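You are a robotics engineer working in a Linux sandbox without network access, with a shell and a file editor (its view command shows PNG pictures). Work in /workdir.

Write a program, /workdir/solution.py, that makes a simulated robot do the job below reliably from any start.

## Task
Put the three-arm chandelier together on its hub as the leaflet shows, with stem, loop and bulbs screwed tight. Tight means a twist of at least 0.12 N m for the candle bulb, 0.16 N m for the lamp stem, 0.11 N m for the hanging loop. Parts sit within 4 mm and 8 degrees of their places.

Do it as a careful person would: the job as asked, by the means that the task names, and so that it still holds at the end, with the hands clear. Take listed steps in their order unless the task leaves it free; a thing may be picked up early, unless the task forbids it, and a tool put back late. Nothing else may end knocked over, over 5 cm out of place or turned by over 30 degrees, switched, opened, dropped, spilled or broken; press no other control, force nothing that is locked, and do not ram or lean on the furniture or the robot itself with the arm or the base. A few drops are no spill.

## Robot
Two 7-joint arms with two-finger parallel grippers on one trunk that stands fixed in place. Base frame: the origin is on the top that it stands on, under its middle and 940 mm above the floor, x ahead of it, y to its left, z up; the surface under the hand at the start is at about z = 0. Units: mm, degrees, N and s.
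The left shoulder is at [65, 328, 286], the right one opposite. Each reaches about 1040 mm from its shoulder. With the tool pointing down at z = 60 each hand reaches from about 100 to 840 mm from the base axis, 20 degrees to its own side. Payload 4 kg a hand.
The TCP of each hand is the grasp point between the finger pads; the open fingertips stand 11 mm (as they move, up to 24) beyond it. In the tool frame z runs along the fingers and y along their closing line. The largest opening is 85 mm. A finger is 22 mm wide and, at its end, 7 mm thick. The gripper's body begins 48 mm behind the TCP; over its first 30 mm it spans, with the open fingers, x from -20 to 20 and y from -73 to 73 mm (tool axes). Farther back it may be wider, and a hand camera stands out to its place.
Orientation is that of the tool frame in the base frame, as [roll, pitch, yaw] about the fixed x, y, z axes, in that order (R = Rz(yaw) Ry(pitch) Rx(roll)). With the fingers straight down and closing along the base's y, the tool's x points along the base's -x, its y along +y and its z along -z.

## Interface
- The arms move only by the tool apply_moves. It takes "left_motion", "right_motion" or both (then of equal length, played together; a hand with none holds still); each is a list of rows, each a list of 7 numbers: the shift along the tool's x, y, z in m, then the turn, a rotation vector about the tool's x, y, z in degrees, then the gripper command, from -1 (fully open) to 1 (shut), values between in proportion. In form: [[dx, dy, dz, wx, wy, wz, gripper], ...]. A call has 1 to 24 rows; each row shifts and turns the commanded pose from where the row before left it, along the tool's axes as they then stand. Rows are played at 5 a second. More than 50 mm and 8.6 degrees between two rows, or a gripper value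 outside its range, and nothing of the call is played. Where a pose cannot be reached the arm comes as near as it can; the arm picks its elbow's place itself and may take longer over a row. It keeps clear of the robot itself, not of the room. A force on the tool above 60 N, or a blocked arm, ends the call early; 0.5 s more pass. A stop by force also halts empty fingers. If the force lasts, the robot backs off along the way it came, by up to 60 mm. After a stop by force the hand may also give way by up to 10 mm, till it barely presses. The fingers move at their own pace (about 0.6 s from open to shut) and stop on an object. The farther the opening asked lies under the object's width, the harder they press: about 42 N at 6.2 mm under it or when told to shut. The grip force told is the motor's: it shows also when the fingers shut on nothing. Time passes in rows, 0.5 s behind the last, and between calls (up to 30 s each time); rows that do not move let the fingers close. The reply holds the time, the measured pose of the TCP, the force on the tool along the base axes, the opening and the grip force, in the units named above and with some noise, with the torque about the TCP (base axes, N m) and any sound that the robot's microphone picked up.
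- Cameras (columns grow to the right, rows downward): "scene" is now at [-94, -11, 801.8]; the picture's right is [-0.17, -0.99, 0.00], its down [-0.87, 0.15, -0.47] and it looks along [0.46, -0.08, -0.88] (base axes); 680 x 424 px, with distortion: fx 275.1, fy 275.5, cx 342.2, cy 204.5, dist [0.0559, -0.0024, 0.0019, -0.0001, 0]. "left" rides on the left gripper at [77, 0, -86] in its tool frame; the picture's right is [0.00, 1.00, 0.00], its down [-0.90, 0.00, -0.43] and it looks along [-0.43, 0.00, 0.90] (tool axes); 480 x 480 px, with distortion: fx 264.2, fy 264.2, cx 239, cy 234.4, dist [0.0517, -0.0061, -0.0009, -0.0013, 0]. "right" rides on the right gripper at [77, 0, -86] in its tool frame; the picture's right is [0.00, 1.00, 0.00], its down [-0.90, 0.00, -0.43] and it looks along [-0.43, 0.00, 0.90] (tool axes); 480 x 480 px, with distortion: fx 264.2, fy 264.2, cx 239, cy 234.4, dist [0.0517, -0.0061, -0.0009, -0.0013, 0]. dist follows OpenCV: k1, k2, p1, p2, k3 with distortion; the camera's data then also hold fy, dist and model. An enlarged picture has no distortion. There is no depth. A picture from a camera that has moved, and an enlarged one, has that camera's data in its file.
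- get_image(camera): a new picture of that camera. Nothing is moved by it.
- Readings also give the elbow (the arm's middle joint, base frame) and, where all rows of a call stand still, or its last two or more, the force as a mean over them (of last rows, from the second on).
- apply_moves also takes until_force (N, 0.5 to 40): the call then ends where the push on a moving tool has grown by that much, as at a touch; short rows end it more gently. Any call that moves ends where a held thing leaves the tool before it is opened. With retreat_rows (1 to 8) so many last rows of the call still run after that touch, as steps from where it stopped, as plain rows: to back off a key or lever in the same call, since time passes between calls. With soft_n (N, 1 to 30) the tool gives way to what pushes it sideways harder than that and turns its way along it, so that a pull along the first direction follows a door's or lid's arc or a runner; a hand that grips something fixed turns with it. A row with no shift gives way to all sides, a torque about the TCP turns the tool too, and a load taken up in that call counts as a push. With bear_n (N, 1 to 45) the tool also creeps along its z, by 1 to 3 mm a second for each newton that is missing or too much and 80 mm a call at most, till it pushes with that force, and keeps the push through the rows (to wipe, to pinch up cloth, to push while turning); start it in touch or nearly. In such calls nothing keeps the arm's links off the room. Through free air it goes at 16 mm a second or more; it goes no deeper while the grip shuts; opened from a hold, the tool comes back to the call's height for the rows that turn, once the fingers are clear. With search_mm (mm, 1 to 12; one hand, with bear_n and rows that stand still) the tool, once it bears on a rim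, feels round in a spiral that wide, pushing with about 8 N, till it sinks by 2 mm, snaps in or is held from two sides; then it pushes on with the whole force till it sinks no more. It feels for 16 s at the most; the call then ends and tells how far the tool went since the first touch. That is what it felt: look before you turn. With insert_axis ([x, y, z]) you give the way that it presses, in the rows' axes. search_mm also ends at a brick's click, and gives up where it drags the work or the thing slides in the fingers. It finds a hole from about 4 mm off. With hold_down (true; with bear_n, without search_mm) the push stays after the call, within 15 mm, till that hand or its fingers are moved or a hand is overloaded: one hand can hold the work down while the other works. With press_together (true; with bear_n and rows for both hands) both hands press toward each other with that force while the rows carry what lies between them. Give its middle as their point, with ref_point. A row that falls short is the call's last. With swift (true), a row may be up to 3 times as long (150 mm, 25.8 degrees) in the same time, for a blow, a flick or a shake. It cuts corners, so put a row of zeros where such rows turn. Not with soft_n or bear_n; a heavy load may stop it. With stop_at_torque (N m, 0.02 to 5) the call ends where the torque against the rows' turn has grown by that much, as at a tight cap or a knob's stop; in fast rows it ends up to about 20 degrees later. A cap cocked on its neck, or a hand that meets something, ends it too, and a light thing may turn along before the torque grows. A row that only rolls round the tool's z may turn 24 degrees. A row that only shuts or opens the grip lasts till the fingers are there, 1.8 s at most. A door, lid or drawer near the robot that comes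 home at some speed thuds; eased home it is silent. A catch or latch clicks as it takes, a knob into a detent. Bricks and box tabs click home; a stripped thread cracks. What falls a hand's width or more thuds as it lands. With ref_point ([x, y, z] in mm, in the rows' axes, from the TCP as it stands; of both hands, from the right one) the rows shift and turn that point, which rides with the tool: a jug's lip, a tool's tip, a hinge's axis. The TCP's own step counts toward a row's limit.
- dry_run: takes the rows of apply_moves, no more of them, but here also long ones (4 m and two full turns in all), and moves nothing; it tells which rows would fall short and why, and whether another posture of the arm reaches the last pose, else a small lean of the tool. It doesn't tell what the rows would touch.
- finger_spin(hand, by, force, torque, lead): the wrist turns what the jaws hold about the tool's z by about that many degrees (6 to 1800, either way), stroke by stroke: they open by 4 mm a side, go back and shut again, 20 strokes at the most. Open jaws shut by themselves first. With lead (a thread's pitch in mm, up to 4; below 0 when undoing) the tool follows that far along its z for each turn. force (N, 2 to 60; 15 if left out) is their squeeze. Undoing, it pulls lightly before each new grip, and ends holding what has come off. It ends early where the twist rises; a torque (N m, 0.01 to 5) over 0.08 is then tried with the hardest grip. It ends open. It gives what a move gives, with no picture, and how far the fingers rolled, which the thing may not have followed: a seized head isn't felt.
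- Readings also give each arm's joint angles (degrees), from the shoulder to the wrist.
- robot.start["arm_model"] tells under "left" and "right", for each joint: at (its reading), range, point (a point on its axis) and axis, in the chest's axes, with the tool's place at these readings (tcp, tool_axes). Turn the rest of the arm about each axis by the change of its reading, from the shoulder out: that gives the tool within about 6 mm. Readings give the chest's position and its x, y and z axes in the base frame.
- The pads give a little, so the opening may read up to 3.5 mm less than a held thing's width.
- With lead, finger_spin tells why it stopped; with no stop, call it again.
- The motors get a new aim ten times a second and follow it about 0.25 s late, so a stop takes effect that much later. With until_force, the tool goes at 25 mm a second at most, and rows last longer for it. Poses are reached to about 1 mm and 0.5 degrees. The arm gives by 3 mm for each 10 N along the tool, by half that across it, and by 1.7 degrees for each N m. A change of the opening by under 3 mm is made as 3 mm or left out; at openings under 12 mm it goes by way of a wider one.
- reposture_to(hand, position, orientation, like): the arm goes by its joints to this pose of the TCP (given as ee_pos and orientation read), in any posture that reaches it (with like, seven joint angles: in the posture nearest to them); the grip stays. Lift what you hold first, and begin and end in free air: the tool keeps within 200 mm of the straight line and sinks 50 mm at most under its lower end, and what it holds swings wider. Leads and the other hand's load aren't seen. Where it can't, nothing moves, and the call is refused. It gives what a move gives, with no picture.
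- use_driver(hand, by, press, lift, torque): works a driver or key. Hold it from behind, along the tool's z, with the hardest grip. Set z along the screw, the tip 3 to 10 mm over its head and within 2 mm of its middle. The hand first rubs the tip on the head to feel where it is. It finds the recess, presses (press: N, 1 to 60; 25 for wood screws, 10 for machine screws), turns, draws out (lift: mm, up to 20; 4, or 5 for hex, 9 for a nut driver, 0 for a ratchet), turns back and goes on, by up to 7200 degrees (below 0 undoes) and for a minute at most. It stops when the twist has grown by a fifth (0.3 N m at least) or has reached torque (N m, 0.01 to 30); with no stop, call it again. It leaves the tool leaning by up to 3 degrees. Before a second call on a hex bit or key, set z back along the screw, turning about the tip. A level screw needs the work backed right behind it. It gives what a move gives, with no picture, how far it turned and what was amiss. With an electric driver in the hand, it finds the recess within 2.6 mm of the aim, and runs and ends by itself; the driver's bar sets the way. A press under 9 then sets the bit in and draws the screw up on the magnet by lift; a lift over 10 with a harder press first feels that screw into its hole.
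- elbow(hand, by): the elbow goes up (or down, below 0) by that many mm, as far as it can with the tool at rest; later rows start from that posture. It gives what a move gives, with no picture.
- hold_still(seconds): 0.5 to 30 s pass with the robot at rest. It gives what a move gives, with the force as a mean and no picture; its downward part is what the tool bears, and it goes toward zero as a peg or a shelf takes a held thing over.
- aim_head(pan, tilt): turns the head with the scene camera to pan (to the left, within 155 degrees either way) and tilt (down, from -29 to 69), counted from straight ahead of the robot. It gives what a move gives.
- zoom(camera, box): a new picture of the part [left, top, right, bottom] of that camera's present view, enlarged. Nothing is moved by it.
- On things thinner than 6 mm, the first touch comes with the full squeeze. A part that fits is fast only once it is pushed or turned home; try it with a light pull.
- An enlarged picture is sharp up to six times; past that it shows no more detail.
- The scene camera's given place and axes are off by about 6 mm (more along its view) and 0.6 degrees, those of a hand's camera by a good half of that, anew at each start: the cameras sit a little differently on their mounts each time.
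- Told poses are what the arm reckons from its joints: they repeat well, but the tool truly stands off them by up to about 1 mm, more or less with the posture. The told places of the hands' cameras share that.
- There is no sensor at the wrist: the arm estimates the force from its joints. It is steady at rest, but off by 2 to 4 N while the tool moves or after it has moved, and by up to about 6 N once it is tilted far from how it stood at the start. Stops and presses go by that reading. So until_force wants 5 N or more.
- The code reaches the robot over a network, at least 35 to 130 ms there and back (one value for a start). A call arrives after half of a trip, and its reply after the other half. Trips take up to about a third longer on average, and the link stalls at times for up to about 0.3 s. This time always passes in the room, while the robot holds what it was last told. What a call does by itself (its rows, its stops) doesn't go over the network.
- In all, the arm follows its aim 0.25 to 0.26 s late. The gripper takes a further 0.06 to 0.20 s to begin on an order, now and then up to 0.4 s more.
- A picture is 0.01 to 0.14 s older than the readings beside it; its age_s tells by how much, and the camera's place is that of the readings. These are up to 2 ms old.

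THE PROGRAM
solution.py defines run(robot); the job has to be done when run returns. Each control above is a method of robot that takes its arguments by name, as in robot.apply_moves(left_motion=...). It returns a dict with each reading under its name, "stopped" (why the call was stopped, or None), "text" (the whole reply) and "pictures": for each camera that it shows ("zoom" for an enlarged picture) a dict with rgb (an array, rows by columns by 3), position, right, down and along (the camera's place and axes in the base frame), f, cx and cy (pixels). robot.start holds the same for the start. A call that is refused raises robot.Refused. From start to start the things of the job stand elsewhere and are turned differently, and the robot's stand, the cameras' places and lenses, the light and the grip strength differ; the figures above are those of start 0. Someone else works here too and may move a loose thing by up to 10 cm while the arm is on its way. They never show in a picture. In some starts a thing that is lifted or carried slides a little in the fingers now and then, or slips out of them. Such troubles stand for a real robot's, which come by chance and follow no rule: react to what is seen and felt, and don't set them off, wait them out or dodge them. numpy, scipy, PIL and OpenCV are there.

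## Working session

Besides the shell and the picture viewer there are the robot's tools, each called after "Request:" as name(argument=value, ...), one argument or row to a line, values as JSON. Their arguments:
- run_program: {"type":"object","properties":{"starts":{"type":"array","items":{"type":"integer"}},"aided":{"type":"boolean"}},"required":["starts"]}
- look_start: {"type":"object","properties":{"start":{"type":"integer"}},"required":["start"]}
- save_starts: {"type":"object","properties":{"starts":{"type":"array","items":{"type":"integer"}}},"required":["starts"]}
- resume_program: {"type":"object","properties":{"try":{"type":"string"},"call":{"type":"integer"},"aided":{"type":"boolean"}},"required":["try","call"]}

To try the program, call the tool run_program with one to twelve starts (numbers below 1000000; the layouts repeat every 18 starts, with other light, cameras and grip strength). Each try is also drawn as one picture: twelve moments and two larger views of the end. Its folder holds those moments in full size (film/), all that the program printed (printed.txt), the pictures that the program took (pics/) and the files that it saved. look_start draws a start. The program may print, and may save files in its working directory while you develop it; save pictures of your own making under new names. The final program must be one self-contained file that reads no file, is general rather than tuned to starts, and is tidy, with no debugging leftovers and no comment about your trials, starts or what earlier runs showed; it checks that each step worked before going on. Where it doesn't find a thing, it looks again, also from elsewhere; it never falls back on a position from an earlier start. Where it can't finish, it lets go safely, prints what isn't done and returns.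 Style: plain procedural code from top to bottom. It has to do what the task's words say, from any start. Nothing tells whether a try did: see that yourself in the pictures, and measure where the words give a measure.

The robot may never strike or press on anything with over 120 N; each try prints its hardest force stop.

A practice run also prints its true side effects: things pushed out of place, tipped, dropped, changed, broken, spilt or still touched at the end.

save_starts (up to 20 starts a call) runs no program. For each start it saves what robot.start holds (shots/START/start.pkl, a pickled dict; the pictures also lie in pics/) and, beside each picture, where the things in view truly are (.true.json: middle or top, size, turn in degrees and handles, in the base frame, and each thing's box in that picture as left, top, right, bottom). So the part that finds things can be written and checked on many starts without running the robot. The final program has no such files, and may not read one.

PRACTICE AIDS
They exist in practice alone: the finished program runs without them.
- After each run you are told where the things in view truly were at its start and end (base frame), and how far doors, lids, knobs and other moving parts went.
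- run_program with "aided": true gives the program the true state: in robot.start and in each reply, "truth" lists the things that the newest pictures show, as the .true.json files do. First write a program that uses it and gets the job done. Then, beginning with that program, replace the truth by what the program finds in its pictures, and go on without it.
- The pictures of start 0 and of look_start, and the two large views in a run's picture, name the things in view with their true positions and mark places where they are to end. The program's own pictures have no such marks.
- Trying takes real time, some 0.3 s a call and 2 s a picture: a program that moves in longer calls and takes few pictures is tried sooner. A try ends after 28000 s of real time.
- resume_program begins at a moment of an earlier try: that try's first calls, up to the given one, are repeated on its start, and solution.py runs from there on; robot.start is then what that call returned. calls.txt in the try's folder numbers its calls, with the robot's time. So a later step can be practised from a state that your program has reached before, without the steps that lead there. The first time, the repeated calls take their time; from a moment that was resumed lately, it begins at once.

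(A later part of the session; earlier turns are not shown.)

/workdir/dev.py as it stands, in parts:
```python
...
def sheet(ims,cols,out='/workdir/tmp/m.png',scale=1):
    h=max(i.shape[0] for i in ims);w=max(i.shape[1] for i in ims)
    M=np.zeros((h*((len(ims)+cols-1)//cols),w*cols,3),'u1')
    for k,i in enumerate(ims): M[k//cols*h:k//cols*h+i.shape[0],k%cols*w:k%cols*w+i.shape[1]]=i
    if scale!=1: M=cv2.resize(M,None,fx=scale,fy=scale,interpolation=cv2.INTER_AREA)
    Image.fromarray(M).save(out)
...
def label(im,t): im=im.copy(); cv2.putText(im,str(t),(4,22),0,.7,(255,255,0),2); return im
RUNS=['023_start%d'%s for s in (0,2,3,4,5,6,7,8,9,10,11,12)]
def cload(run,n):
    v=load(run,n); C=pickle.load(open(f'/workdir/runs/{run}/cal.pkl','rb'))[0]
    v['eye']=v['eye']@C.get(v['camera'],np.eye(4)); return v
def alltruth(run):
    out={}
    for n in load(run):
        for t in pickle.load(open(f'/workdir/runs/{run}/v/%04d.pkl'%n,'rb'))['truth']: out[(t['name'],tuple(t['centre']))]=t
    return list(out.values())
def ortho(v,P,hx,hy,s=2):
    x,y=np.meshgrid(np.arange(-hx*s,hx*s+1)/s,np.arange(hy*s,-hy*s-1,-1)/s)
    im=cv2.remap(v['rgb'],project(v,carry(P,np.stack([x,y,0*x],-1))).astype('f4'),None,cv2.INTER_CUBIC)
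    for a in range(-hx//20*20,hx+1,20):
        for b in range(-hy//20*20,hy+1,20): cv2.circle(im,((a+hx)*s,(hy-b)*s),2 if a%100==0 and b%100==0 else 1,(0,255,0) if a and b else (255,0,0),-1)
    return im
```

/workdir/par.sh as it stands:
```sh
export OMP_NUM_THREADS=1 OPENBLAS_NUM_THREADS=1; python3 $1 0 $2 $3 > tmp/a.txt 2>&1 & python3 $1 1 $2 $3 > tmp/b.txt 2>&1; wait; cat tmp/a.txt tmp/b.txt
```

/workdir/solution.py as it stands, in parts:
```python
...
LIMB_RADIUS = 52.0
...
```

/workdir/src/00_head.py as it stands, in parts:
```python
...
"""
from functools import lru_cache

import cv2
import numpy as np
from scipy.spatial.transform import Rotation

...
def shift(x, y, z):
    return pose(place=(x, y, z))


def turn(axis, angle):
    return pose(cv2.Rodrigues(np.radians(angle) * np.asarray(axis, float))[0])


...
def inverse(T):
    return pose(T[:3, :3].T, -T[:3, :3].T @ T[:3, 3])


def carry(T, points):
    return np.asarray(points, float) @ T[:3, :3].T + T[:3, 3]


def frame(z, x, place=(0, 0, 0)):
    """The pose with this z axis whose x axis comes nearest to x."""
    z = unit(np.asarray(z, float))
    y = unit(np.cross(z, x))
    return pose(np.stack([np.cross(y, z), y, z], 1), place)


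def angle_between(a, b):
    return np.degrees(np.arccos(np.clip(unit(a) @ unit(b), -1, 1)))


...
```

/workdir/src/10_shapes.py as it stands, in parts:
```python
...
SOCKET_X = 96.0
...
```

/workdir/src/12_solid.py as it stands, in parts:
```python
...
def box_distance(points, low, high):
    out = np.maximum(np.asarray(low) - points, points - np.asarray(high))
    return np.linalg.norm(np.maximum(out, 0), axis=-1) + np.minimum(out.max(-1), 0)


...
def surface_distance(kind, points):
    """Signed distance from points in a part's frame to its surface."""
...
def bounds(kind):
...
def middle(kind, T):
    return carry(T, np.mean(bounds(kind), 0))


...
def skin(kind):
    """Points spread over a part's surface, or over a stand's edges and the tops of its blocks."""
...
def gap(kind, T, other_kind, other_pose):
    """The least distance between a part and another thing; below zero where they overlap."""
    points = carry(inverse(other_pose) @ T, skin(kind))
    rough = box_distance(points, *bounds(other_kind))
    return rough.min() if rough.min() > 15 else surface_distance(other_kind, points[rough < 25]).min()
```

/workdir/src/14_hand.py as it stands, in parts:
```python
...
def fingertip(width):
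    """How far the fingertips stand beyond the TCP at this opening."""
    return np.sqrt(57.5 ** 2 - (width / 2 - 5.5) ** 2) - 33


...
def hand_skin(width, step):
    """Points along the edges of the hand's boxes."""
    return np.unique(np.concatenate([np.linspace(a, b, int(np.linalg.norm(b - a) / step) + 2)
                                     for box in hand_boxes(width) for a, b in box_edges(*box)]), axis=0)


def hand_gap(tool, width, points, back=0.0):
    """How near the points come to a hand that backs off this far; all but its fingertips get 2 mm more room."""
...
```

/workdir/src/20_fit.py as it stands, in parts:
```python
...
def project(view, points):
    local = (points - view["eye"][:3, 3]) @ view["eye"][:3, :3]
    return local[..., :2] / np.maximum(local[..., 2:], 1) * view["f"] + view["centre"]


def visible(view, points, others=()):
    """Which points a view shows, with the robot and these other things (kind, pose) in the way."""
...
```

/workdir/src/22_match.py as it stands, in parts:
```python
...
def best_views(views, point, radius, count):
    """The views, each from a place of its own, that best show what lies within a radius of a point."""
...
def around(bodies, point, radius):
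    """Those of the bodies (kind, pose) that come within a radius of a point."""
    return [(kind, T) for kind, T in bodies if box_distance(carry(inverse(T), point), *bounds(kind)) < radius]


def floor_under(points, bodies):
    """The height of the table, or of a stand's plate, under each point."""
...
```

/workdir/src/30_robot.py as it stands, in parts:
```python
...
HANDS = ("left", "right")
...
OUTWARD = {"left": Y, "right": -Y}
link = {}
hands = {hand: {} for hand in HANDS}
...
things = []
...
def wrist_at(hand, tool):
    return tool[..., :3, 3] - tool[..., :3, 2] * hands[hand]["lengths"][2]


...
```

```bash
cd /workdir && cat > src/40_grips.py <<'E'
# ---------------------------------------------------------------- choosing grips
# A grip is the tool's pose in the part's frame. The jaws close on a stretch of an upright line of the part:
# (its x, the stretch, the part's width there), and these are tried: heights on the line (the best one first),
# slants of the tool against it, turns round it, and depths by which the fingertips pass it.

ALL_ROUND = range(0, 360, 15)
ASIDE = [side * slant for slant in range(45, 151, 15) for side in (1, -1)]
ENDWISE = [end + slant for end in (0, 180) for slant in (0, 10, -10, 20, -20, 30, -30, 42, -42)]
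HOLDS = {
    "arm": [(3, (0, 7.8), 14, (4,), (0,), (0, 180), (3.3, 2.3)),
            (SOCKET_X, (10, 59), 19, (36, 26, 46, 56), ASIDE, np.arange(0, 360, 7.5), (10, 7.5, 5.5, 3.5))],
    "cover": [(0, (0, 9), 58, (10, 8.5, 7, 11.5, 13, 14.5), ENDWISE, ALL_ROUND, (8, 4))],
    "stem": [(0, (33, 54), 32, (50,), (0,), ALL_ROUND, (4.5,)),
             (0, (33, 54), 32, (41, 34, 48, 28, 55, 60), ASIDE, ALL_ROUND, (12, 9, 6, 3.5))],
    "loop": [(0, (18, 51), 7, (33,), (0,), (0, 180), (11.5,)),
             (0, (0, 8), 24, (4, -2, 8), ASIDE, ALL_ROUND, (9, 6, 3.5))],
    "cup": [(0, (0, 13), 52, (10, 8.5, 11.5, 13, 14.5, 16), ENDWISE, ALL_ROUND, (8, 4))],
    "sleeve": [(0, (0, 46), 27, (32, 38, 44, 23, 14, 6), range(-135, 136, 15), ALL_ROUND, (11, 8, 5.5, 3.5))],
    "bulb": [(0, (42, 54), 35, (47,), (0,), ALL_ROUND, (11,)),
             (0, (42, 54), 35, (46, 40, 53, 59), ASIDE, ALL_ROUND, (12, 9, 6, 3.5))],
}
# A part can be fitted from a grip that slants at most this much and leaves it free up to this height.
FITTING_GRIP = {"arm": (14, -2.5), "cover": (50, 0), "stem": (12, 35), "loop": (12, 14), "cup": (50, -1),
                "sleeve": (50, 13), "bulb": (12, 25)}
FLAT = ("arm", "loop")
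HOVER = 120.0


def ready(kind, grip, width):
    """Whether a part can be fitted from this grip."""
    slant, height = FITTING_GRIP[kind]
    return (angle_between(grip[:3, 2], -Z) <= slant
            and carry(grip, fingertip(width) * Z)[2] - 11 * abs(grip[2, 0]) >= height)


@lru_cache(None)
def grips(kind):
    """The grips on a kind of part, their widths, and a cost that grows as they get less firm."""
    made = []
    for x, stretch, width, heights, slants, turns, depths in HOLDS[kind]:
        line = np.array([(x, 0, z) for z in np.arange(*stretch, 0.5)])
        for z, slant, depth in product(heights, slants, depths):
            plain = turn(Y, slant) @ frame(-Z, X) @ shift(0, 0, depth - fingertip(width))
            across, _, ahead = carry(inverse(shift(x, 0, z) @ plain), line).T
            firm = np.clip(np.minimum((11 - abs(across)) / 4, (fingertip(width) - ahead) / 8), 0, 1).sum() / 2
            cost = (6 / max(firm, 0.1) + 0.01 * abs(z - heights[0]) + 0.04 * (depths[0] - depth)
                    + (40 < abs(slant) < 140) * (6 / depth) ** 2 * 0.5)
            for k, angle in enumerate(turns):
                grip = shift(x, 0, z) @ turn(Z, angle) @ plain
                if k == 0 or kind in FLAT:
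                    clear = firm > 1.5 and hand_gap(grip, width + 7, skin(kind)[::2], HOVER) > 1
                if clear:
                    passing = abs(slant) / 25 if ready(kind, grip, width) else 3 + abs(abs(slant) - 95) / 60
                    made.append((grip, width, cost + passing + 0.1 * (slant < 0)))
    return [np.array(column) for column in zip(*made)]


def squared(kind, grip):
    """The same grip, counted so that the jaws close along the y of a round part."""
    return grip if kind in FLAT else turn(Z, 90 - np.degrees(np.arctan2(grip[1, 1], grip[0, 1]))) @ grip


def crowding(room, enough):
    """A cost for having less than enough room."""
    return np.inf if room < 0.6 else 4 * max(1 - room / enough, 0) ** 2


@lru_cache(2000)
def takers(kind, given, given_width):
    """The grips (cost, grip, width) with which the other hand can take over from a grip, given as a tuple."""
    given = np.reshape(given, (4, 4))
    every, widths, costs = grips(kind)
    found = []
    for k in np.flatnonzero((every[:, 2, 2] < -0.999) & (abs(every[:, 0, 0] * every[:, 1, 0]) < 0.01)):
        if 70 < angle_between(given[:3, 2], -Z) and ready(kind, every[k], widths[k]):
            room = min(hand_gap(A, a + 12, carry(B, hand_skin(b, 6)), HOVER) for (A, a), (B, b) in
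                       permutations([(given, given_width), (every[k], widths[k])]))
            if room > 2:
                found.append((costs[k] + crowding(room, 7), every[k], widths[k]))
    return sorted(found, key=lambda taker: taker[0])


def bodies(*left_out):
    return [(thing["kind"], thing["pose"]) for thing in things if not any(thing is other for other in left_out)]


def cloud(some):
    """Points on these bodies and on the columns that carry the robot's arms and head."""
    a, z = np.mgrid[0:2 * np.pi:0.2, 0:340:10].reshape(2, -1)
    feet = [(state["shoulder"][:2], LIMB_RADIUS + 3) for state in hands.values()] + [((0, 0), 62)]
    return np.concatenate([carry(T, skin(kind)) for kind, T in some]
                          + [np.c_[x + r * np.cos(a), y + r * np.sin(a), z] for (x, y), r in feet])


def straying(tool, width):
    """A cost for reaching low beyond the area of the boards and parts, where other things stand."""
    corners = carry(tool, hand_skin(width, 500))
    beyond = (corners[:, :2] @ link["area"].equations[:, :2].T + link["area"].equations[:, 2]).max(1)
    return (max((beyond - corners[:, 2] / 3).max(), 0) / 20) ** 2


def ways_of_seeing(kind, T):
    """The poses that stand for a resting part: a round one with its x upward, a sleeve either way up."""
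    if kind not in FLAT:
        T = frame(T[:3, 2], Z + 0.02 * X, T[:3, 3])
    return [T, T @ shift(0, 0, bounds(kind)[1][2]) @ turn(X, 180)] if kind == "sleeve" else [T]


def pick_cost(plan, others, points):
    """The cost of what is in the way of a pick; sets the opening for it."""
    kind, tool, width = plan["part"]["kind"], plan["pose"] @ plan["grip"], plan["width"]
    options = []
    for extra in (14, 7):
        corners = carry(tool, hand_skin(width + extra, 500))
        options.append((crowding((corners[:, 2] - floor_under(corners, others)).min(), 3.2) + 5 / extra
                        + crowding(hand_gap(tool, width + extra, points, HOVER), 7), width + extra))
    cost, plan["opening"] = min(options)
    if cost < np.inf:
        cost += crowding(hand_gap(tool, width, points), 2.5) + straying(tool, plan["opening"])
        tall = points[points[:, 2] > max(56, tool[2, 3])]
        for raised in way_up(tool):
            load = carry(plan["grip"] @ inverse(raised), tall)
            load = load[box_distance(load, *bounds(kind)) < 10]
            room = min(hand_gap(raised, plan["opening"], tall[::3]), surface_distance(kind, load).min(initial=10))
            cost += min(crowding(room, 8), 6) if tool[2, 3] < 80 else 0
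    if cost < np.inf and not ready(kind, plan["grip"], width):
        after = takers(kind, tuple(squared(kind, plan["grip"]).round(4).ravel()), width)
        cost += 0.5 * after[0][0] if after else 8
    return cost


def way_up(tool):
    """Poses on the way out of a grip: a little up, back along the tool, and up again."""
    return [shift(0, 0, rise) @ tool @ shift(0, 0, -back)
            for rise, back in ((15, 0), (15, 30), (15, 60), (15, 90), (15, HOVER), (60, HOVER), (120, HOVER))]


def pick_plans(parts, usable, near=None):
    """Yields ways to pick up one of the parts with one of these hands, the best first.

    If near is given, the tool keeps close to that orientation.
    """
    queue, order = [], count()
    for part in parts:
        every, widths, costs = grips(part["kind"])
        others = around(bodies(part), middle(part["kind"], part["pose"]), 260)
        points = cloud(others)
        pinned = any(gap(part["kind"], shift(0, 0, rise) @ part["pose"], *other) < -2.5
                     for other in others if other[0] in HOLDS for rise in (6, 12, 20))
        for T, hand in product(ways_of_seeing(part["kind"], part["pose"]), usable):
            tools = T @ every
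            lean = np.degrees(np.arccos(np.clip(-tools[:, 2, 2], -1, 1)))
            reach = np.linalg.norm(wrist_at(hand, tools) - hands[hand]["shoulder"], axis=1)
            lowest = (tools[:, 2, 3] + tools[:, 2, 2] * fingertip(widths) - 11 * abs(tools[:, 2, 0])
                      - (widths / 2 + 10) * abs(tools[:, 2, 1]))
            cost = (costs + lean / 20 + np.maximum(abs(reach - 485) - 210, 0) / 20 + 8 * pinned
                    + np.clip((link["hub"]["pose"] - T)[:3, 3] @ OUTWARD[hand] / 100, 0, 1.5))
            fitting = (lean < 62) & (abs(reach - 485) < 230) & (lowest > 0.6)
            if near is not None:
                fitting &= (tools[:, :3, :3] * near[:3, :3]).sum((1, 2)) > 2.85
            queue += [(cost[k], next(order), dict(part=part, pose=T, hand=hand, grip=every[k], width=widths[k]),
                       (others, points)) for k in np.flatnonzero(fitting)]
    heapq.heapify(queue)
    while queue:
        cost, _, plan, scene = heapq.heappop(queue)
        if scene:
            heapq.heappush(queue, (cost + pick_cost(plan, *scene), next(order), plan, None))
        elif cost < np.inf:
            yield dict(plan, cost=cost)


E
python3 - <<'E'
s=open('/workdir/src/00_head.py').read()
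s=s.replace("from functools import lru_cache\n","import heapq\nfrom functools import lru_cache\nfrom itertools import count, permutations, product\n").replace("from scipy.spatial.transform","from scipy.spatial import ConvexHull\nfrom scipy.spatial.transform")
open('/workdir/src/00_head.py','w').write(s)
E
cat > t7.py <<'E'
exec(open('dev.py').read())
_pc=pick_cost; NE=[0]
def pick_cost(*a): NE[0]+=1; return _pc(*a)
SEAT={'cover':8,'stem':24,'loop':124,'cup':9,'sleeve':12.5,'bulb':46.5}
t=time.time(); print({k:len(grips(k)[0]) for k in HOLDS},time.time()-t)
for run in RUNS[int(sys.argv[1])::2]:
    W=pickle.load(open(f'runs/{run}/world.pkl','rb')); hands.update(load(run,3)['state'][0])
    things[:]=[dict(kind=k,pose=T,state='loose') for k,T in W]; link['hub']=things[0]; H=things[0]['pose']; hy=H[1,3]-2
    link['area']=ConvexHull(np.concatenate([carry(T,skin(k))[:,:2] for k,T in W])); print(run); t=time.time(); out=[]
    for kind,n in [('arm',0),('arm',1),('arm',2),('cover',0),('stem',0),('loop',0)]+[(k,n) for k in('cup','sleeve','bulb') for n in range(3)]:
        NE[0]=0; parts=[x for x in things if x['kind']==kind and x['state']=='loose']
        p=next(pick_plans(parts,HANDS),None)
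        if p is None: print('  NONE',kind,[middle(kind,x['pose']) for x in parts]); part=parts[0]
        else:
            part=p['part']; tool=p['pose']@p['grip']; P=carry(tool,hand_skin(p['opening'],5))-(0,hy,0)
            q=P[(P[:,1]>-415)&(P[:,1]<-95)]; leaf=((583+q[:,2]*126/369-q[:,0])*.946).min(initial=99)
            tum=np.hypot(np.maximum(np.hypot(*(P[:,:2]-(482,458)).T)-40,0),np.maximum(P[:,2]-92,0)).min()
            rdy=ready(kind,p['grip'],p['width']); g=hand_gap(tool,p['opening'],cloud(bodies(part)),HOVER)
            txt='%s%s%s%d/%.1f'%(kind[:2],p['hand'][0].upper(),'' if rdy else '>',angle_between(tool[:3,2],-Z),p['cost']); out.append(txt)
            if p['cost']>7.5 or min(leaf,tum)<15 or g<2.5: print('  ',txt,middle(kind,part['pose']).round(),'slant %d'%angle_between(p['grip'][:3,2],-Z),'tip',carry(p['grip'],fingertip(p['width'])*Z).round(),'open',p['opening']-p['width'],'gap %.1f leaf %d tum %d'%(g,leaf,tum),'stray %.1f'%straying(tool,p['opening']),NE[0])
        part['state']='fitted'; A=H@turn(Z,120*n)@shift(19,0,0)
        part['pose']=A if kind=='arm' else H@shift(0,0,SEAT[kind]) if kind in('cover','stem','loop') else A@shift(96,0,SEAT[kind])
    print(' ',*out,round(time.time()-t),flush=True)
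E
bash par.sh t7.py
```

```text
{'arm': 8433, 'cover': 3720, 'stem': 8568, 'loop': 3006, 'cup': 4464, 'sleeve': 10944, 'bulb': 5688} 6.858486175537109
023_start0
   arR>8/7.9 [186. 144.  14.] slant 105 tip [96.  7. 38.] open 14 gap 6.1 leaf 99 tum 293 stray 0.8 162
   slR>1/4.7 [ 558. -234.   13.] slant 90 tip [-11.   0.  14.] open 14 gap 21.9 leaf -1 tum 589 stray 0.0 69
  arL>7/5.7 arL>6/6.0 arR>8/7.9 coL1/1.9 stR>0/5.6 loR>8/5.7 cuR0/1.1 cuR18/3.9 cuR17/4.3 slR0/0.7 slL15/3.6 slR>1/4.7 buR>0/4.4 buR>0/4.4 buR>14/5.6 22
023_start3
  NONE stem [array([ 228.47, -317.26,   22.52])]
   buL>20/8.7 [ 306. -325.   26.] slant 105 tip [-6. -1. 55.] open 14 gap 3.9 leaf 99 tum 673 stray 0.0 868
  arL>1/5.5 arR>7/5.5 arL>12/6.7 coR0/3.3 loR>5/5.0 cuR0/1.1 cuR0/1.2 cuR10/2.5 slR0/0.6 slR0/0.6 slR0/0.8 buR>0/4.4 buL>1/5.9 buL>20/8.7 22
023_start5
   arL>3/5.7 [484. 357.  19.] slant 105 tip [95. -7. 38.] open 14 gap 5.4 leaf 99 tum 0 stray 0.1 411
   loR>25/19.4 [ 273. -367.   17.] slant 119 tip [-2. -8.  2.] open 7 gap 2.2 leaf 99 tum 788 stray 10.6 520
   cuL>5/9.4 [ 243. -273.   14.] slant 170 tip [-1.  0. 12.] open 14 gap 10.6 leaf 99 tum 654 stray 0.0 408
   buR>1/7.2 [ 548. -304.   18.] slant 90 tip [-6.  0. 46.] open 14 gap 5.1 leaf -7 tum 664 stray 1.7 1015
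   buL>1/7.8 [ 159. -140.   18.] slant 90 tip [-6.  0. 46.] open 14 gap 5.3 leaf 99 tum 555 stray 1.4 1141
   buR>16/8.9 [ 428. -353.   27.] slant 90 tip [-3.  1. 46.] open 14 gap 5.0 leaf 89 tum 668 stray 0.0 1144
  arL1/3.1 arL>3/5.7 arR>3/7.3 coL10/3.3 stR>0/4.9 loR>25/19.4 cuR0/1.3 cuR20/4.0 cuL>5/9.4 slR0/0.7 slR0/0.7 slR0/1.1 buR>1/7.2 buL>1/7.8 buR>16/8.9 21
023_start7
   arR>22/13.4 [136. 366.  12.] slant 119 tip [94. -4. 39.] open 7 gap 1.0 leaf 99 tum 194 stray 0.0 458
  NONE loop [array([ 532.36, -311.68,   11.13])]
   slR>0/4.9 [ 558. -254.   12.] slant 90 tip [-11.   0.  14.] open 14 gap 21.8 leaf -3 tum 609 stray 0.1 190
   buL>14/10.2 [ 137. -254.   16.] slant 75 tip [-3.  0. 39.] open 14 gap 10.6 leaf 99 tum 625 stray 0.0 271
  arL>7/5.5 arL>7/5.6 arR>22/13.4 coR0/3.3 stR>4/5.2 cuR1/1.3 cuR10/2.4 cuR24/4.8 slR0/0.6 slR>0/4.9 slR44/6.6 buR>0/4.4 buR>1/4.8 buL>14/10.2 17
023_start9
  NONE arm [array([189.26, 203.63,  18.18]), array([201.49, 141.85,  19.09])]
   stR>15/15.9 [ 450. -196.   13.] slant 90 tip [-3. -1. 60.] open 14 gap 1.6 leaf 89 tum 466 stray 0.0 424
   loR>6/7.9 [ 526. -442.   13.] slant 90 tip [-0. -4.  4.] open 14 gap 5.8 leaf 16 tum 676 stray 0.4 164
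   buR>14/8.1 [ 399. -409.   25.] slant 90 tip [-3. -1. 46.] open 14 gap 4.1 leaf 99 tum 629 stray 0.0 1183
   buR>21/9.4 [ 251. -469.   25.] slant 105 tip [-3.  1. 47.] open 14 gap 4.9 leaf 99 tum 733 stray 1.0 675
  arL>6/5.5 arR>6/7.2 coL1/1.9 stR>15/15.9 loR>6/7.9 cuR0/1.3 cuR0/1.7 cuL0/2.8 slR0/0.7 slR14/2.0 slR29/4.1 buL>1/5.9 buR>14/8.1 buR>21/9.4 32
023_start11
   arL>6/8.8 [445. 300.  25.] slant 90 tip [96. -8. 56.] open 14 gap 3.3 leaf 99 tum 3 stray 1.6 2373
   buL>22/8.4 [ 175. -351.   26.] slant 105 tip [-6.  2. 55.] open 14 gap 5.2 leaf 99 tum 703 stray 0.0 509
  arL>3/6.0 arR>7/7.3 arL>6/8.8 coL7/3.3 stR>0/4.8 loR>6/5.1 cuR0/1.1 cuR10/2.2 cuR>5/6.9 slR0/0.6 slR0/1.0 slL0/2.1 buR>3/4.6 buR>7/4.7 buL>22/8.4 17
{'arm': 8433, 'cover': 3720, 'stem': 8568, 'loop': 3006, 'cup': 4464, 'sleeve': 10944, 'bulb': 5688} 6.78374171257019
023_start2
   arR>13/8.2 [179. 265.  21.] slant 119 tip [96. -5. 29.] open 14 gap 7.5 leaf 99 tum 291 stray 0.0 409
   loR>19/15.7 [ 366. -387.   11.] slant 105 tip [-0. -3.  5.] open 7 gap 1.8 leaf 99 tum 776 stray 4.1 30
   buR>15/7.7 [ 250. -359.   25.] slant 90 tip [-3.  1. 46.] open 14 gap 5.8 leaf 99 tum 721 stray 0.0 445
  arL>2/5.1 arL>7/5.5 arR>13/8.2 coL0/2.5 stR>1/4.8 loR>19/15.7 cuR10/2.7 cuR8/3.2 cuR>4/6.2 slR0/0.6 slR0/0.7 slR0/0.7 buR0/1.6 buR>0/4.4 buR>15/7.7 17
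023_start4
   arL>6/5.6 [356. 411.  10.] slant 90 tip [95.  7. 26.] open 14 gap 17.3 leaf 99 tum 12 stray 0.0 461
   stR>13/5.8 [ 533. -211.   24.] slant 90 tip [-9.  0. 41.] open 14 gap 6.9 leaf -10 tum 558 stray 0.1 218
   loR>13/9.4 [ 334. -316.   16.] slant 105 tip [-1. -6. -0.] open 7 gap 3.1 leaf 99 tum 628 stray 0.0 454
  arL>6/5.5 arL>6/5.6 arL>8/5.7 coL0/1.8 stR>13/5.8 loR>13/9.4 cuR0/1.6 cuR13/2.3 cuR5/2.7 slR0/0.7 slL0/2.2 slR>29/6.8 buR>2/4.4 buR>15/5.6 buR>0/7.4 23
023_start6
   arL>7/6.3 [366. 342.  22.] slant 90 tip [96.  8. 26.] open 7 gap 5.2 leaf 99 tum 13 stray 0.0 551
   arR>23/8.8 [150. 389.  10.] slant 119 tip [95.  6. 30.] open 14 gap 7.9 leaf 99 tum 168 stray 0.0 59
  arL>3/5.2 arL>7/6.3 arR>23/8.8 coL8/3.3 stR>1/4.9 loR>4/4.9 cuR0/1.1 cuR7/2.1 cuR>0/6.0 slR15/2.0 slR14/2.1 slL0/2.2 buR>14/5.7 buR>28/5.8 buR>15/6.6 15
023_start8
  arL1/3.0 arL1/3.2 arL>9/5.8 coL0/1.8 stR>0/5.0 loR>8/6.0 cuR0/1.1 cuR0/1.3 cuR9/2.1 slR0/0.7 slR0/0.7 slR15/2.0 buR>0/5.5 buR>39/7.0 buR>0/7.1 9
023_start10
   arR>23/10.5 [109. 242.   9.] slant 119 tip [96. -3. 28.] open 14 gap 16.6 leaf 99 tum 214 stray 0.0 104
   stR>16/8.3 [ 442. -448.   23.] slant 90 tip [-6. -2. 41.] open 7 gap 3.0 leaf 78 tum 685 stray 0.0 1077
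   slR>0/5.0 [ 558. -317.   12.] slant 90 tip [-8.  0. 14.] open 14 gap 21.6 leaf -3 tum 573 stray 0.1 85
   slR>30/12.0 [ 123. -449.   13.] slant 119 tip [-5.  0. 17.] open 14 gap 1.5 leaf 99 tum 764 stray 2.1 196
   buR>43/15.0 [ 209. -466.   50.] slant 45 tip [-7. -4. 38.] open 14 gap 12.5 leaf 99 tum 672 stray 0.0 1244
  arL>7/5.7 arL>9/5.8 arR>23/10.5 coL0/1.8 stR>16/8.3 loR>9/5.9 cuR0/1.3 cuR23/3.2 cuR>0/6.3 slL0/2.1 slR>0/5.0 slR>30/12.0 buR>15/5.9 buL>14/7.5 buR>43/15.0 25
023_start12
   arL>9/9.1 [467. 231.  21.] slant 105 tip [96. -3. 27.] open 7 gap 3.0 leaf 99 tum 76 stray 0.0 4743
  NONE arm [array([351.83, 298.23,  20.84])]
   loR>39/25.7 [ 178. -370.   15.] slant 59 tip [-0. -5. -5.] open 14 gap 5.2 leaf 99 tum 794 stray 10.0 234
   slR0/0.7 [ 526. -250.   31.] slant 0 tip [ 0.  0. 21.] open 14 gap 22.0 leaf 2 tum 601 stray 0.0 144
   buR>22/8.7 [ 356. -348.   26.] slant 105 tip [-6.  2. 61.] open 14 gap 4.0 leaf 99 tum 685 stray 0.0 1591
   buL>15/13.0 [ 266. -374.   27.] slant 105 tip [-3.  0. 47.] open 7 gap 0.8 leaf 99 tum 714 stray 0.0 1138
  arL>3/5.1 arL>9/9.1 coR0/3.3 stR>0/5.0 loR>39/25.7 cuR0/1.1 cuR1/1.9 cuR13/2.6 slR0/0.7 slL0/2.2 slR>1/4.7 buR>0/4.9 buR>22/8.7 buL>15/13.0 24
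```

```bash
cd /workdir && cat > t6.py <<'E'
exec(open('dev.py').read())
ims=[]
for s,p in ((3,(228,-317)),(7,(532,-311)),(9,(195,170)),(9,(450,-196)),(12,(380,280)),(12,(178,-370)),(12,(266,-374)),(5,(273,-367)),(2,(366,-387)),(7,(136,366)),(10,(123,-449)),(4,(334,-316))):
    run=f'023_start{s}'; p=np.array([*p,20.])
    scan=[cload(run,n) for n in (33,37,40,43,47,50,79,83,86,89,93,96)]
    v=best_views(scan,p,70,1)[0]
    ims.append(label(ortho(v,shift(*p)@turn(Z,-90),95,95,2),f'{s} {p[:2]}'))
sheet(ims,4)
E
python3 t6.py
```

```text
(no output)
```

View /workdir/tmp/m.png

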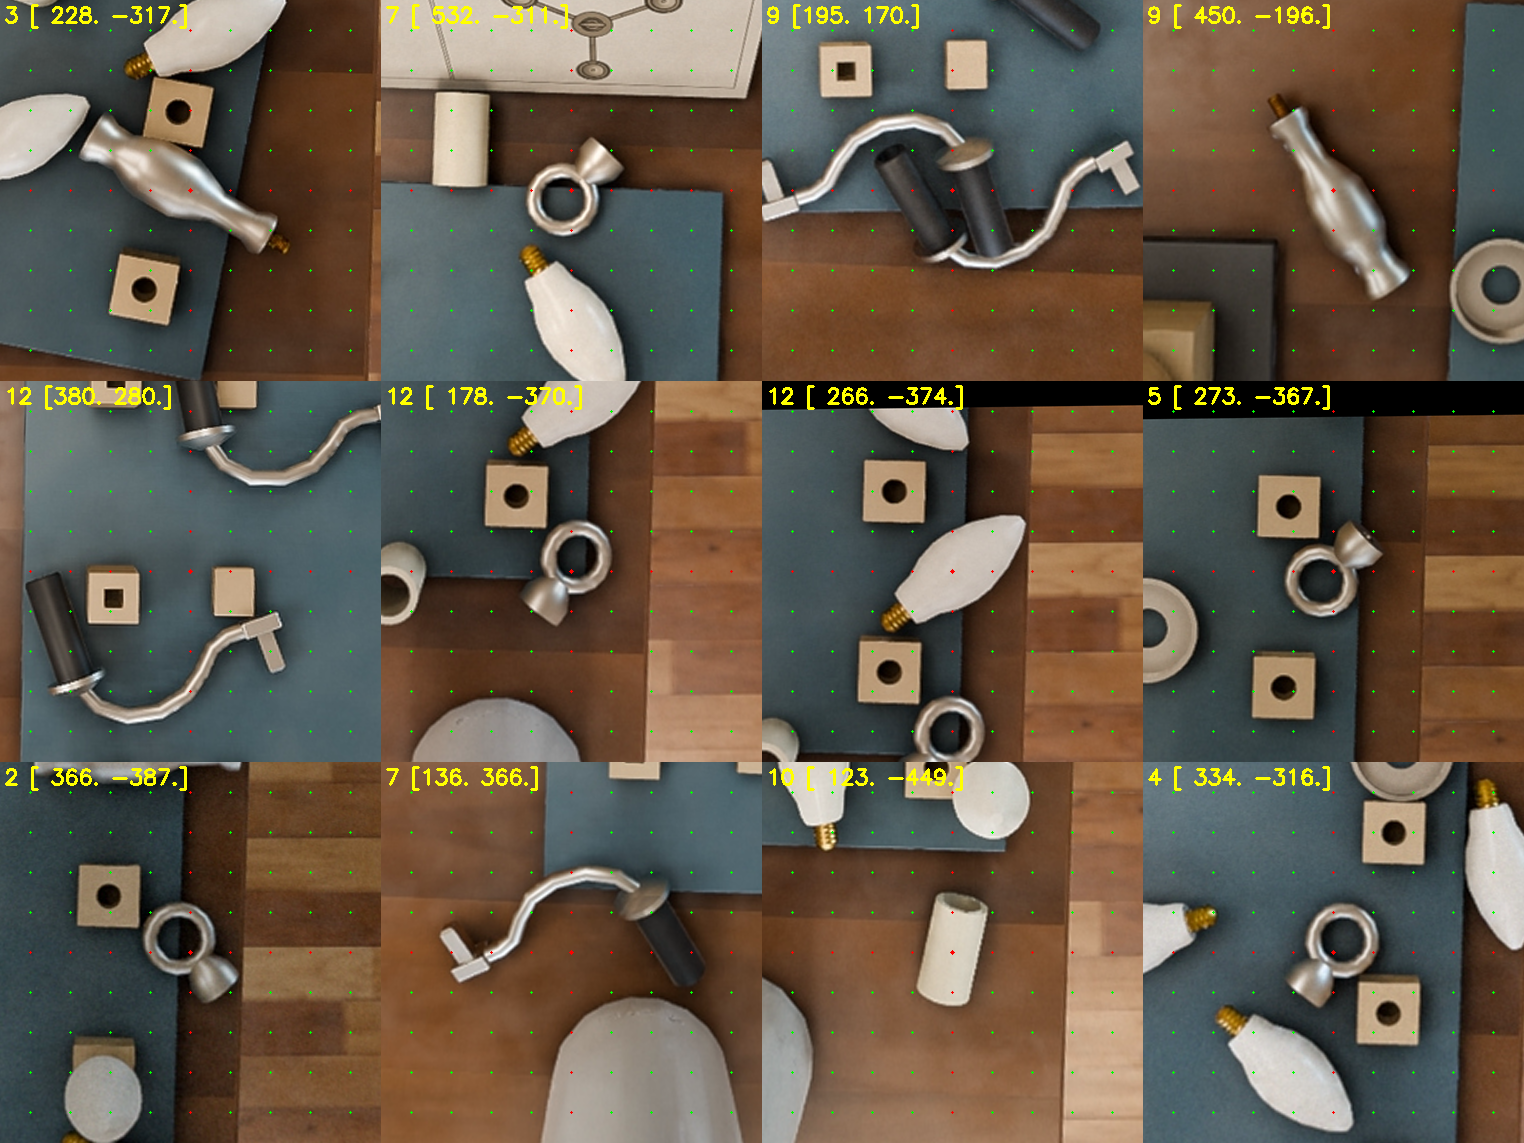

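```bash
cd /workdir && cat > src/24_other.py <<'E'
def outside(area, points):
    """How far points lie beyond a convex area of the table."""
    return (points[:, :2] @ area.equations[:, :2].T + area.equations[:, 2]).max(1)


def unexplained(view, known):
    """Per pixel: 1 near an edge that belongs to nothing known, 0 where the robot is in the way, else -1."""
    rows, columns = view["rgb"].shape[:2]
    edges = (view["field"][..., 0] + view["field"][..., 2] > 20).astype(np.uint8)
    for kind, T in known:
        pixels = project(view, carry(T, skin(kind))).astype(np.int32)
        shape = cv2.convexHull(np.clip(pixels, -2000, 2000))
        cv2.fillConvexPoly(edges, shape, 0)
        cv2.polylines(edges, [shape], True, 0, 9)
    u, v = np.meshgrid(np.arange(4, columns, 8), np.arange(4, rows, 8))
    rays = np.c_[(np.c_[u.ravel(), v.ravel()] - view["centre"]) / view["f"], np.ones(u.size)] @ view["eye"][:3, :3].T
    ends = view["eye"][:3, 3] - rays * view["eye"][2, 3] / np.minimum(rays[:, 2:], -0.2)
    shown = cv2.erode(visible(view, ends).reshape(u.shape).astype(np.uint8), np.ones((3, 3)))
    return ((2 * cv2.dilate(edges, np.ones((3, 3))).astype(np.int16) - 1)
            * cv2.resize(shown, (columns, rows), interpolation=cv2.INTER_NEAREST))


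def surroundings(views, known):
    """Points above the table at which the views agree on an edge of something that is no part of the job."""
    maps = [unexplained(view, known) for view in views]
    x, y = np.mgrid[130:780:4, -720:720:4]
    found = []
    for z in range(28, 260, 6):
        points = np.stack([x, y, 0 * x + z], -1)
        votes = np.array([cv2.remap(edges, project(view, points).astype(np.float32), None, cv2.INTER_NEAREST)
                          for view, edges in zip(views, maps)])
        found.append(points[(votes > 0).sum(0) - 2 * (votes < 0).sum(0) >= 3])
    return np.unique(np.concatenate(found) // 8, axis=0) * 8.0 + 3


E
cat > t6.py <<'E'
exec(open('dev.py').read())
ims=[]
for run in RUNS[:6]:
    W=pickle.load(open(f'runs/{run}/world.pkl','rb'))
    V=[cload(run,n) for n in (33,37,40,43,47,50,79,83,86,89,93,96)]+[cload(run,n) for n in (34,44,80,90)]
    t=time.time(); P=surroundings(V,W); print(len(P),time.time()-t)
    im=np.zeros((400,720,3),'u1')
    px=lambda p:(int(360-p[1]/2),int(400-p[0]/2))
    for k,T in W:
        for p in carry(T,skin(k)): cv2.circle(im,px(p),0,(120,120,120))
    for p in P[np.argsort(P[:,2])]: cv2.circle(im,px(p),1,[int(c) for c in cv2.applyColorMap(np.uint8([[min(p[2],255)]]),cv2.COLORMAP_JET)[0,0,::-1]],-1)
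    cv2.circle(im,px((482,458)),20,(255,255,255)); cv2.line(im,px((583,-405)),px((583,-105)),(255,255,255))
    ims.append(im)
ims.append(np.hstack([cv2.resize(np.uint8(unexplained(v,W)*100+100)[...,None].repeat(3,2),(360,360)) for v in (V[4],V[10])]))
ims.append(np.hstack([cv2.resize(np.uint8(unexplained(v,W)*100+100)[...,None].repeat(3,2),(360,360)) for v in (V[13],V[15])]))
sheet(ims,2)
E
python3 t6.py
```

```text
1446 0.9942111968994141
1496 0.9827148914337158
1807 0.987330436706543
1574 0.9986207485198975
1713 1.0109386444091797
1408 0.9767909049987793
```

View /workdir/tmp/m.png

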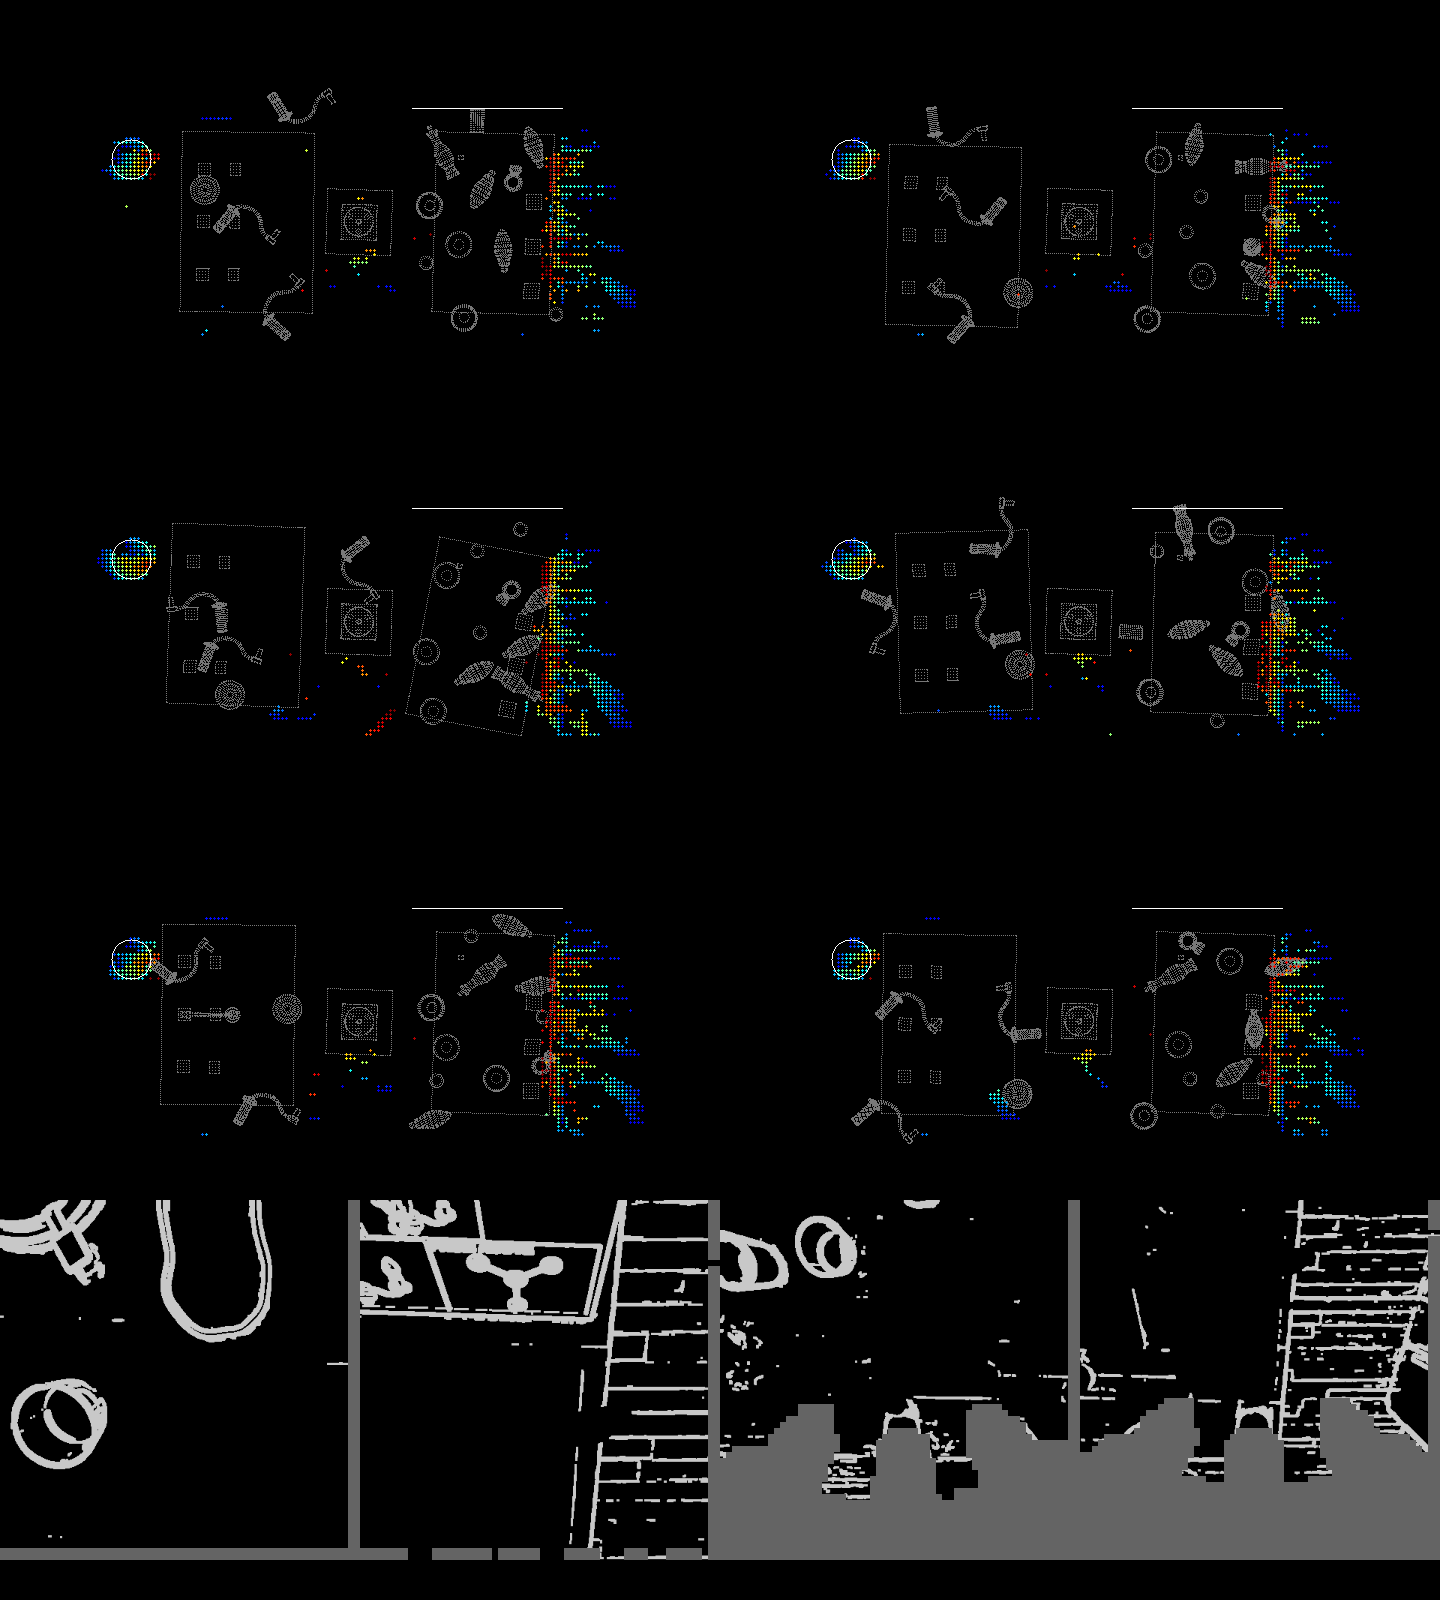

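```bash
cd /workdir && rm src/24_other.py && cat > t6.py <<'E'
exec(open('dev.py').read())
for t in alltruth('023_start0'):
    if t['name'].split()[-1] not in HOLDS: print(t)
ims=[cv2.resize(load('023_start0',n)['rgb'],(680,424)) for n in (3,8)]+[np.array(Image.open('shots/0/pics/'+f))[...,:3] for f in sorted(__import__('os').listdir('shots/0/pics')) if f.endswith('scene.png')]+[load('023_start2',9)['rgb']]+[load('023_start0',n)['rgb'] for n in (50,96)]
sheet(ims,2)
E
python3 t6.py
```

```text
{'name': 'mug', 'centre': [458.0, 629.0, 47.0], 'size': [116.0, 78.0, 95.0], 'yaw': 108.0, 'tilt': 0, 'foot_top_z': [0.0, 95.0], 'handles': [[441.0, 680.0, 55.0]]}
{'name': 'lamp hub', 'centre': [357.0, 2.0, 73.0], 'size': [58.0, 58.0, 98.0], 'yaw': -92.0, 'tilt': 0, 'foot_top_z': [24.0, 122.0]}
{'name': 'lamp arm board', 'centre': [357.0, 225.0, 20.0], 'size': [265.0, 360.0, 41.0], 'yaw': -90.0, 'tilt': 0, 'foot_top_z': [0.0, 41.0]}
{'name': 'tumbler', 'centre': [482.0, 458.0, 46.0], 'size': [80.0, 78.0, 92.0], 'yaw': -92.0, 'tilt': 0, 'foot_top_z': [0.0, 92.0]}
{'name': 'kettle lid', 'centre': [734.0, 484.0, 214.0], 'handles': [[734.0, 500.0, 238.0]], 'moves': 'turns', 'axis': [1.0, -0.03, 0.0], 'pivot': [731.0, 426.0, 215.0], 'now': -0.0, 'shut_open': [0.0, 82.0]}
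{'name': 'lamp trim board', 'centre': [353.0, -265.0, 13.0], 'size': [235.0, 360.0, 27.0], 'yaw': -92.0, 'tilt': 0, 'foot_top_z': [0.0, 27.0]}
```

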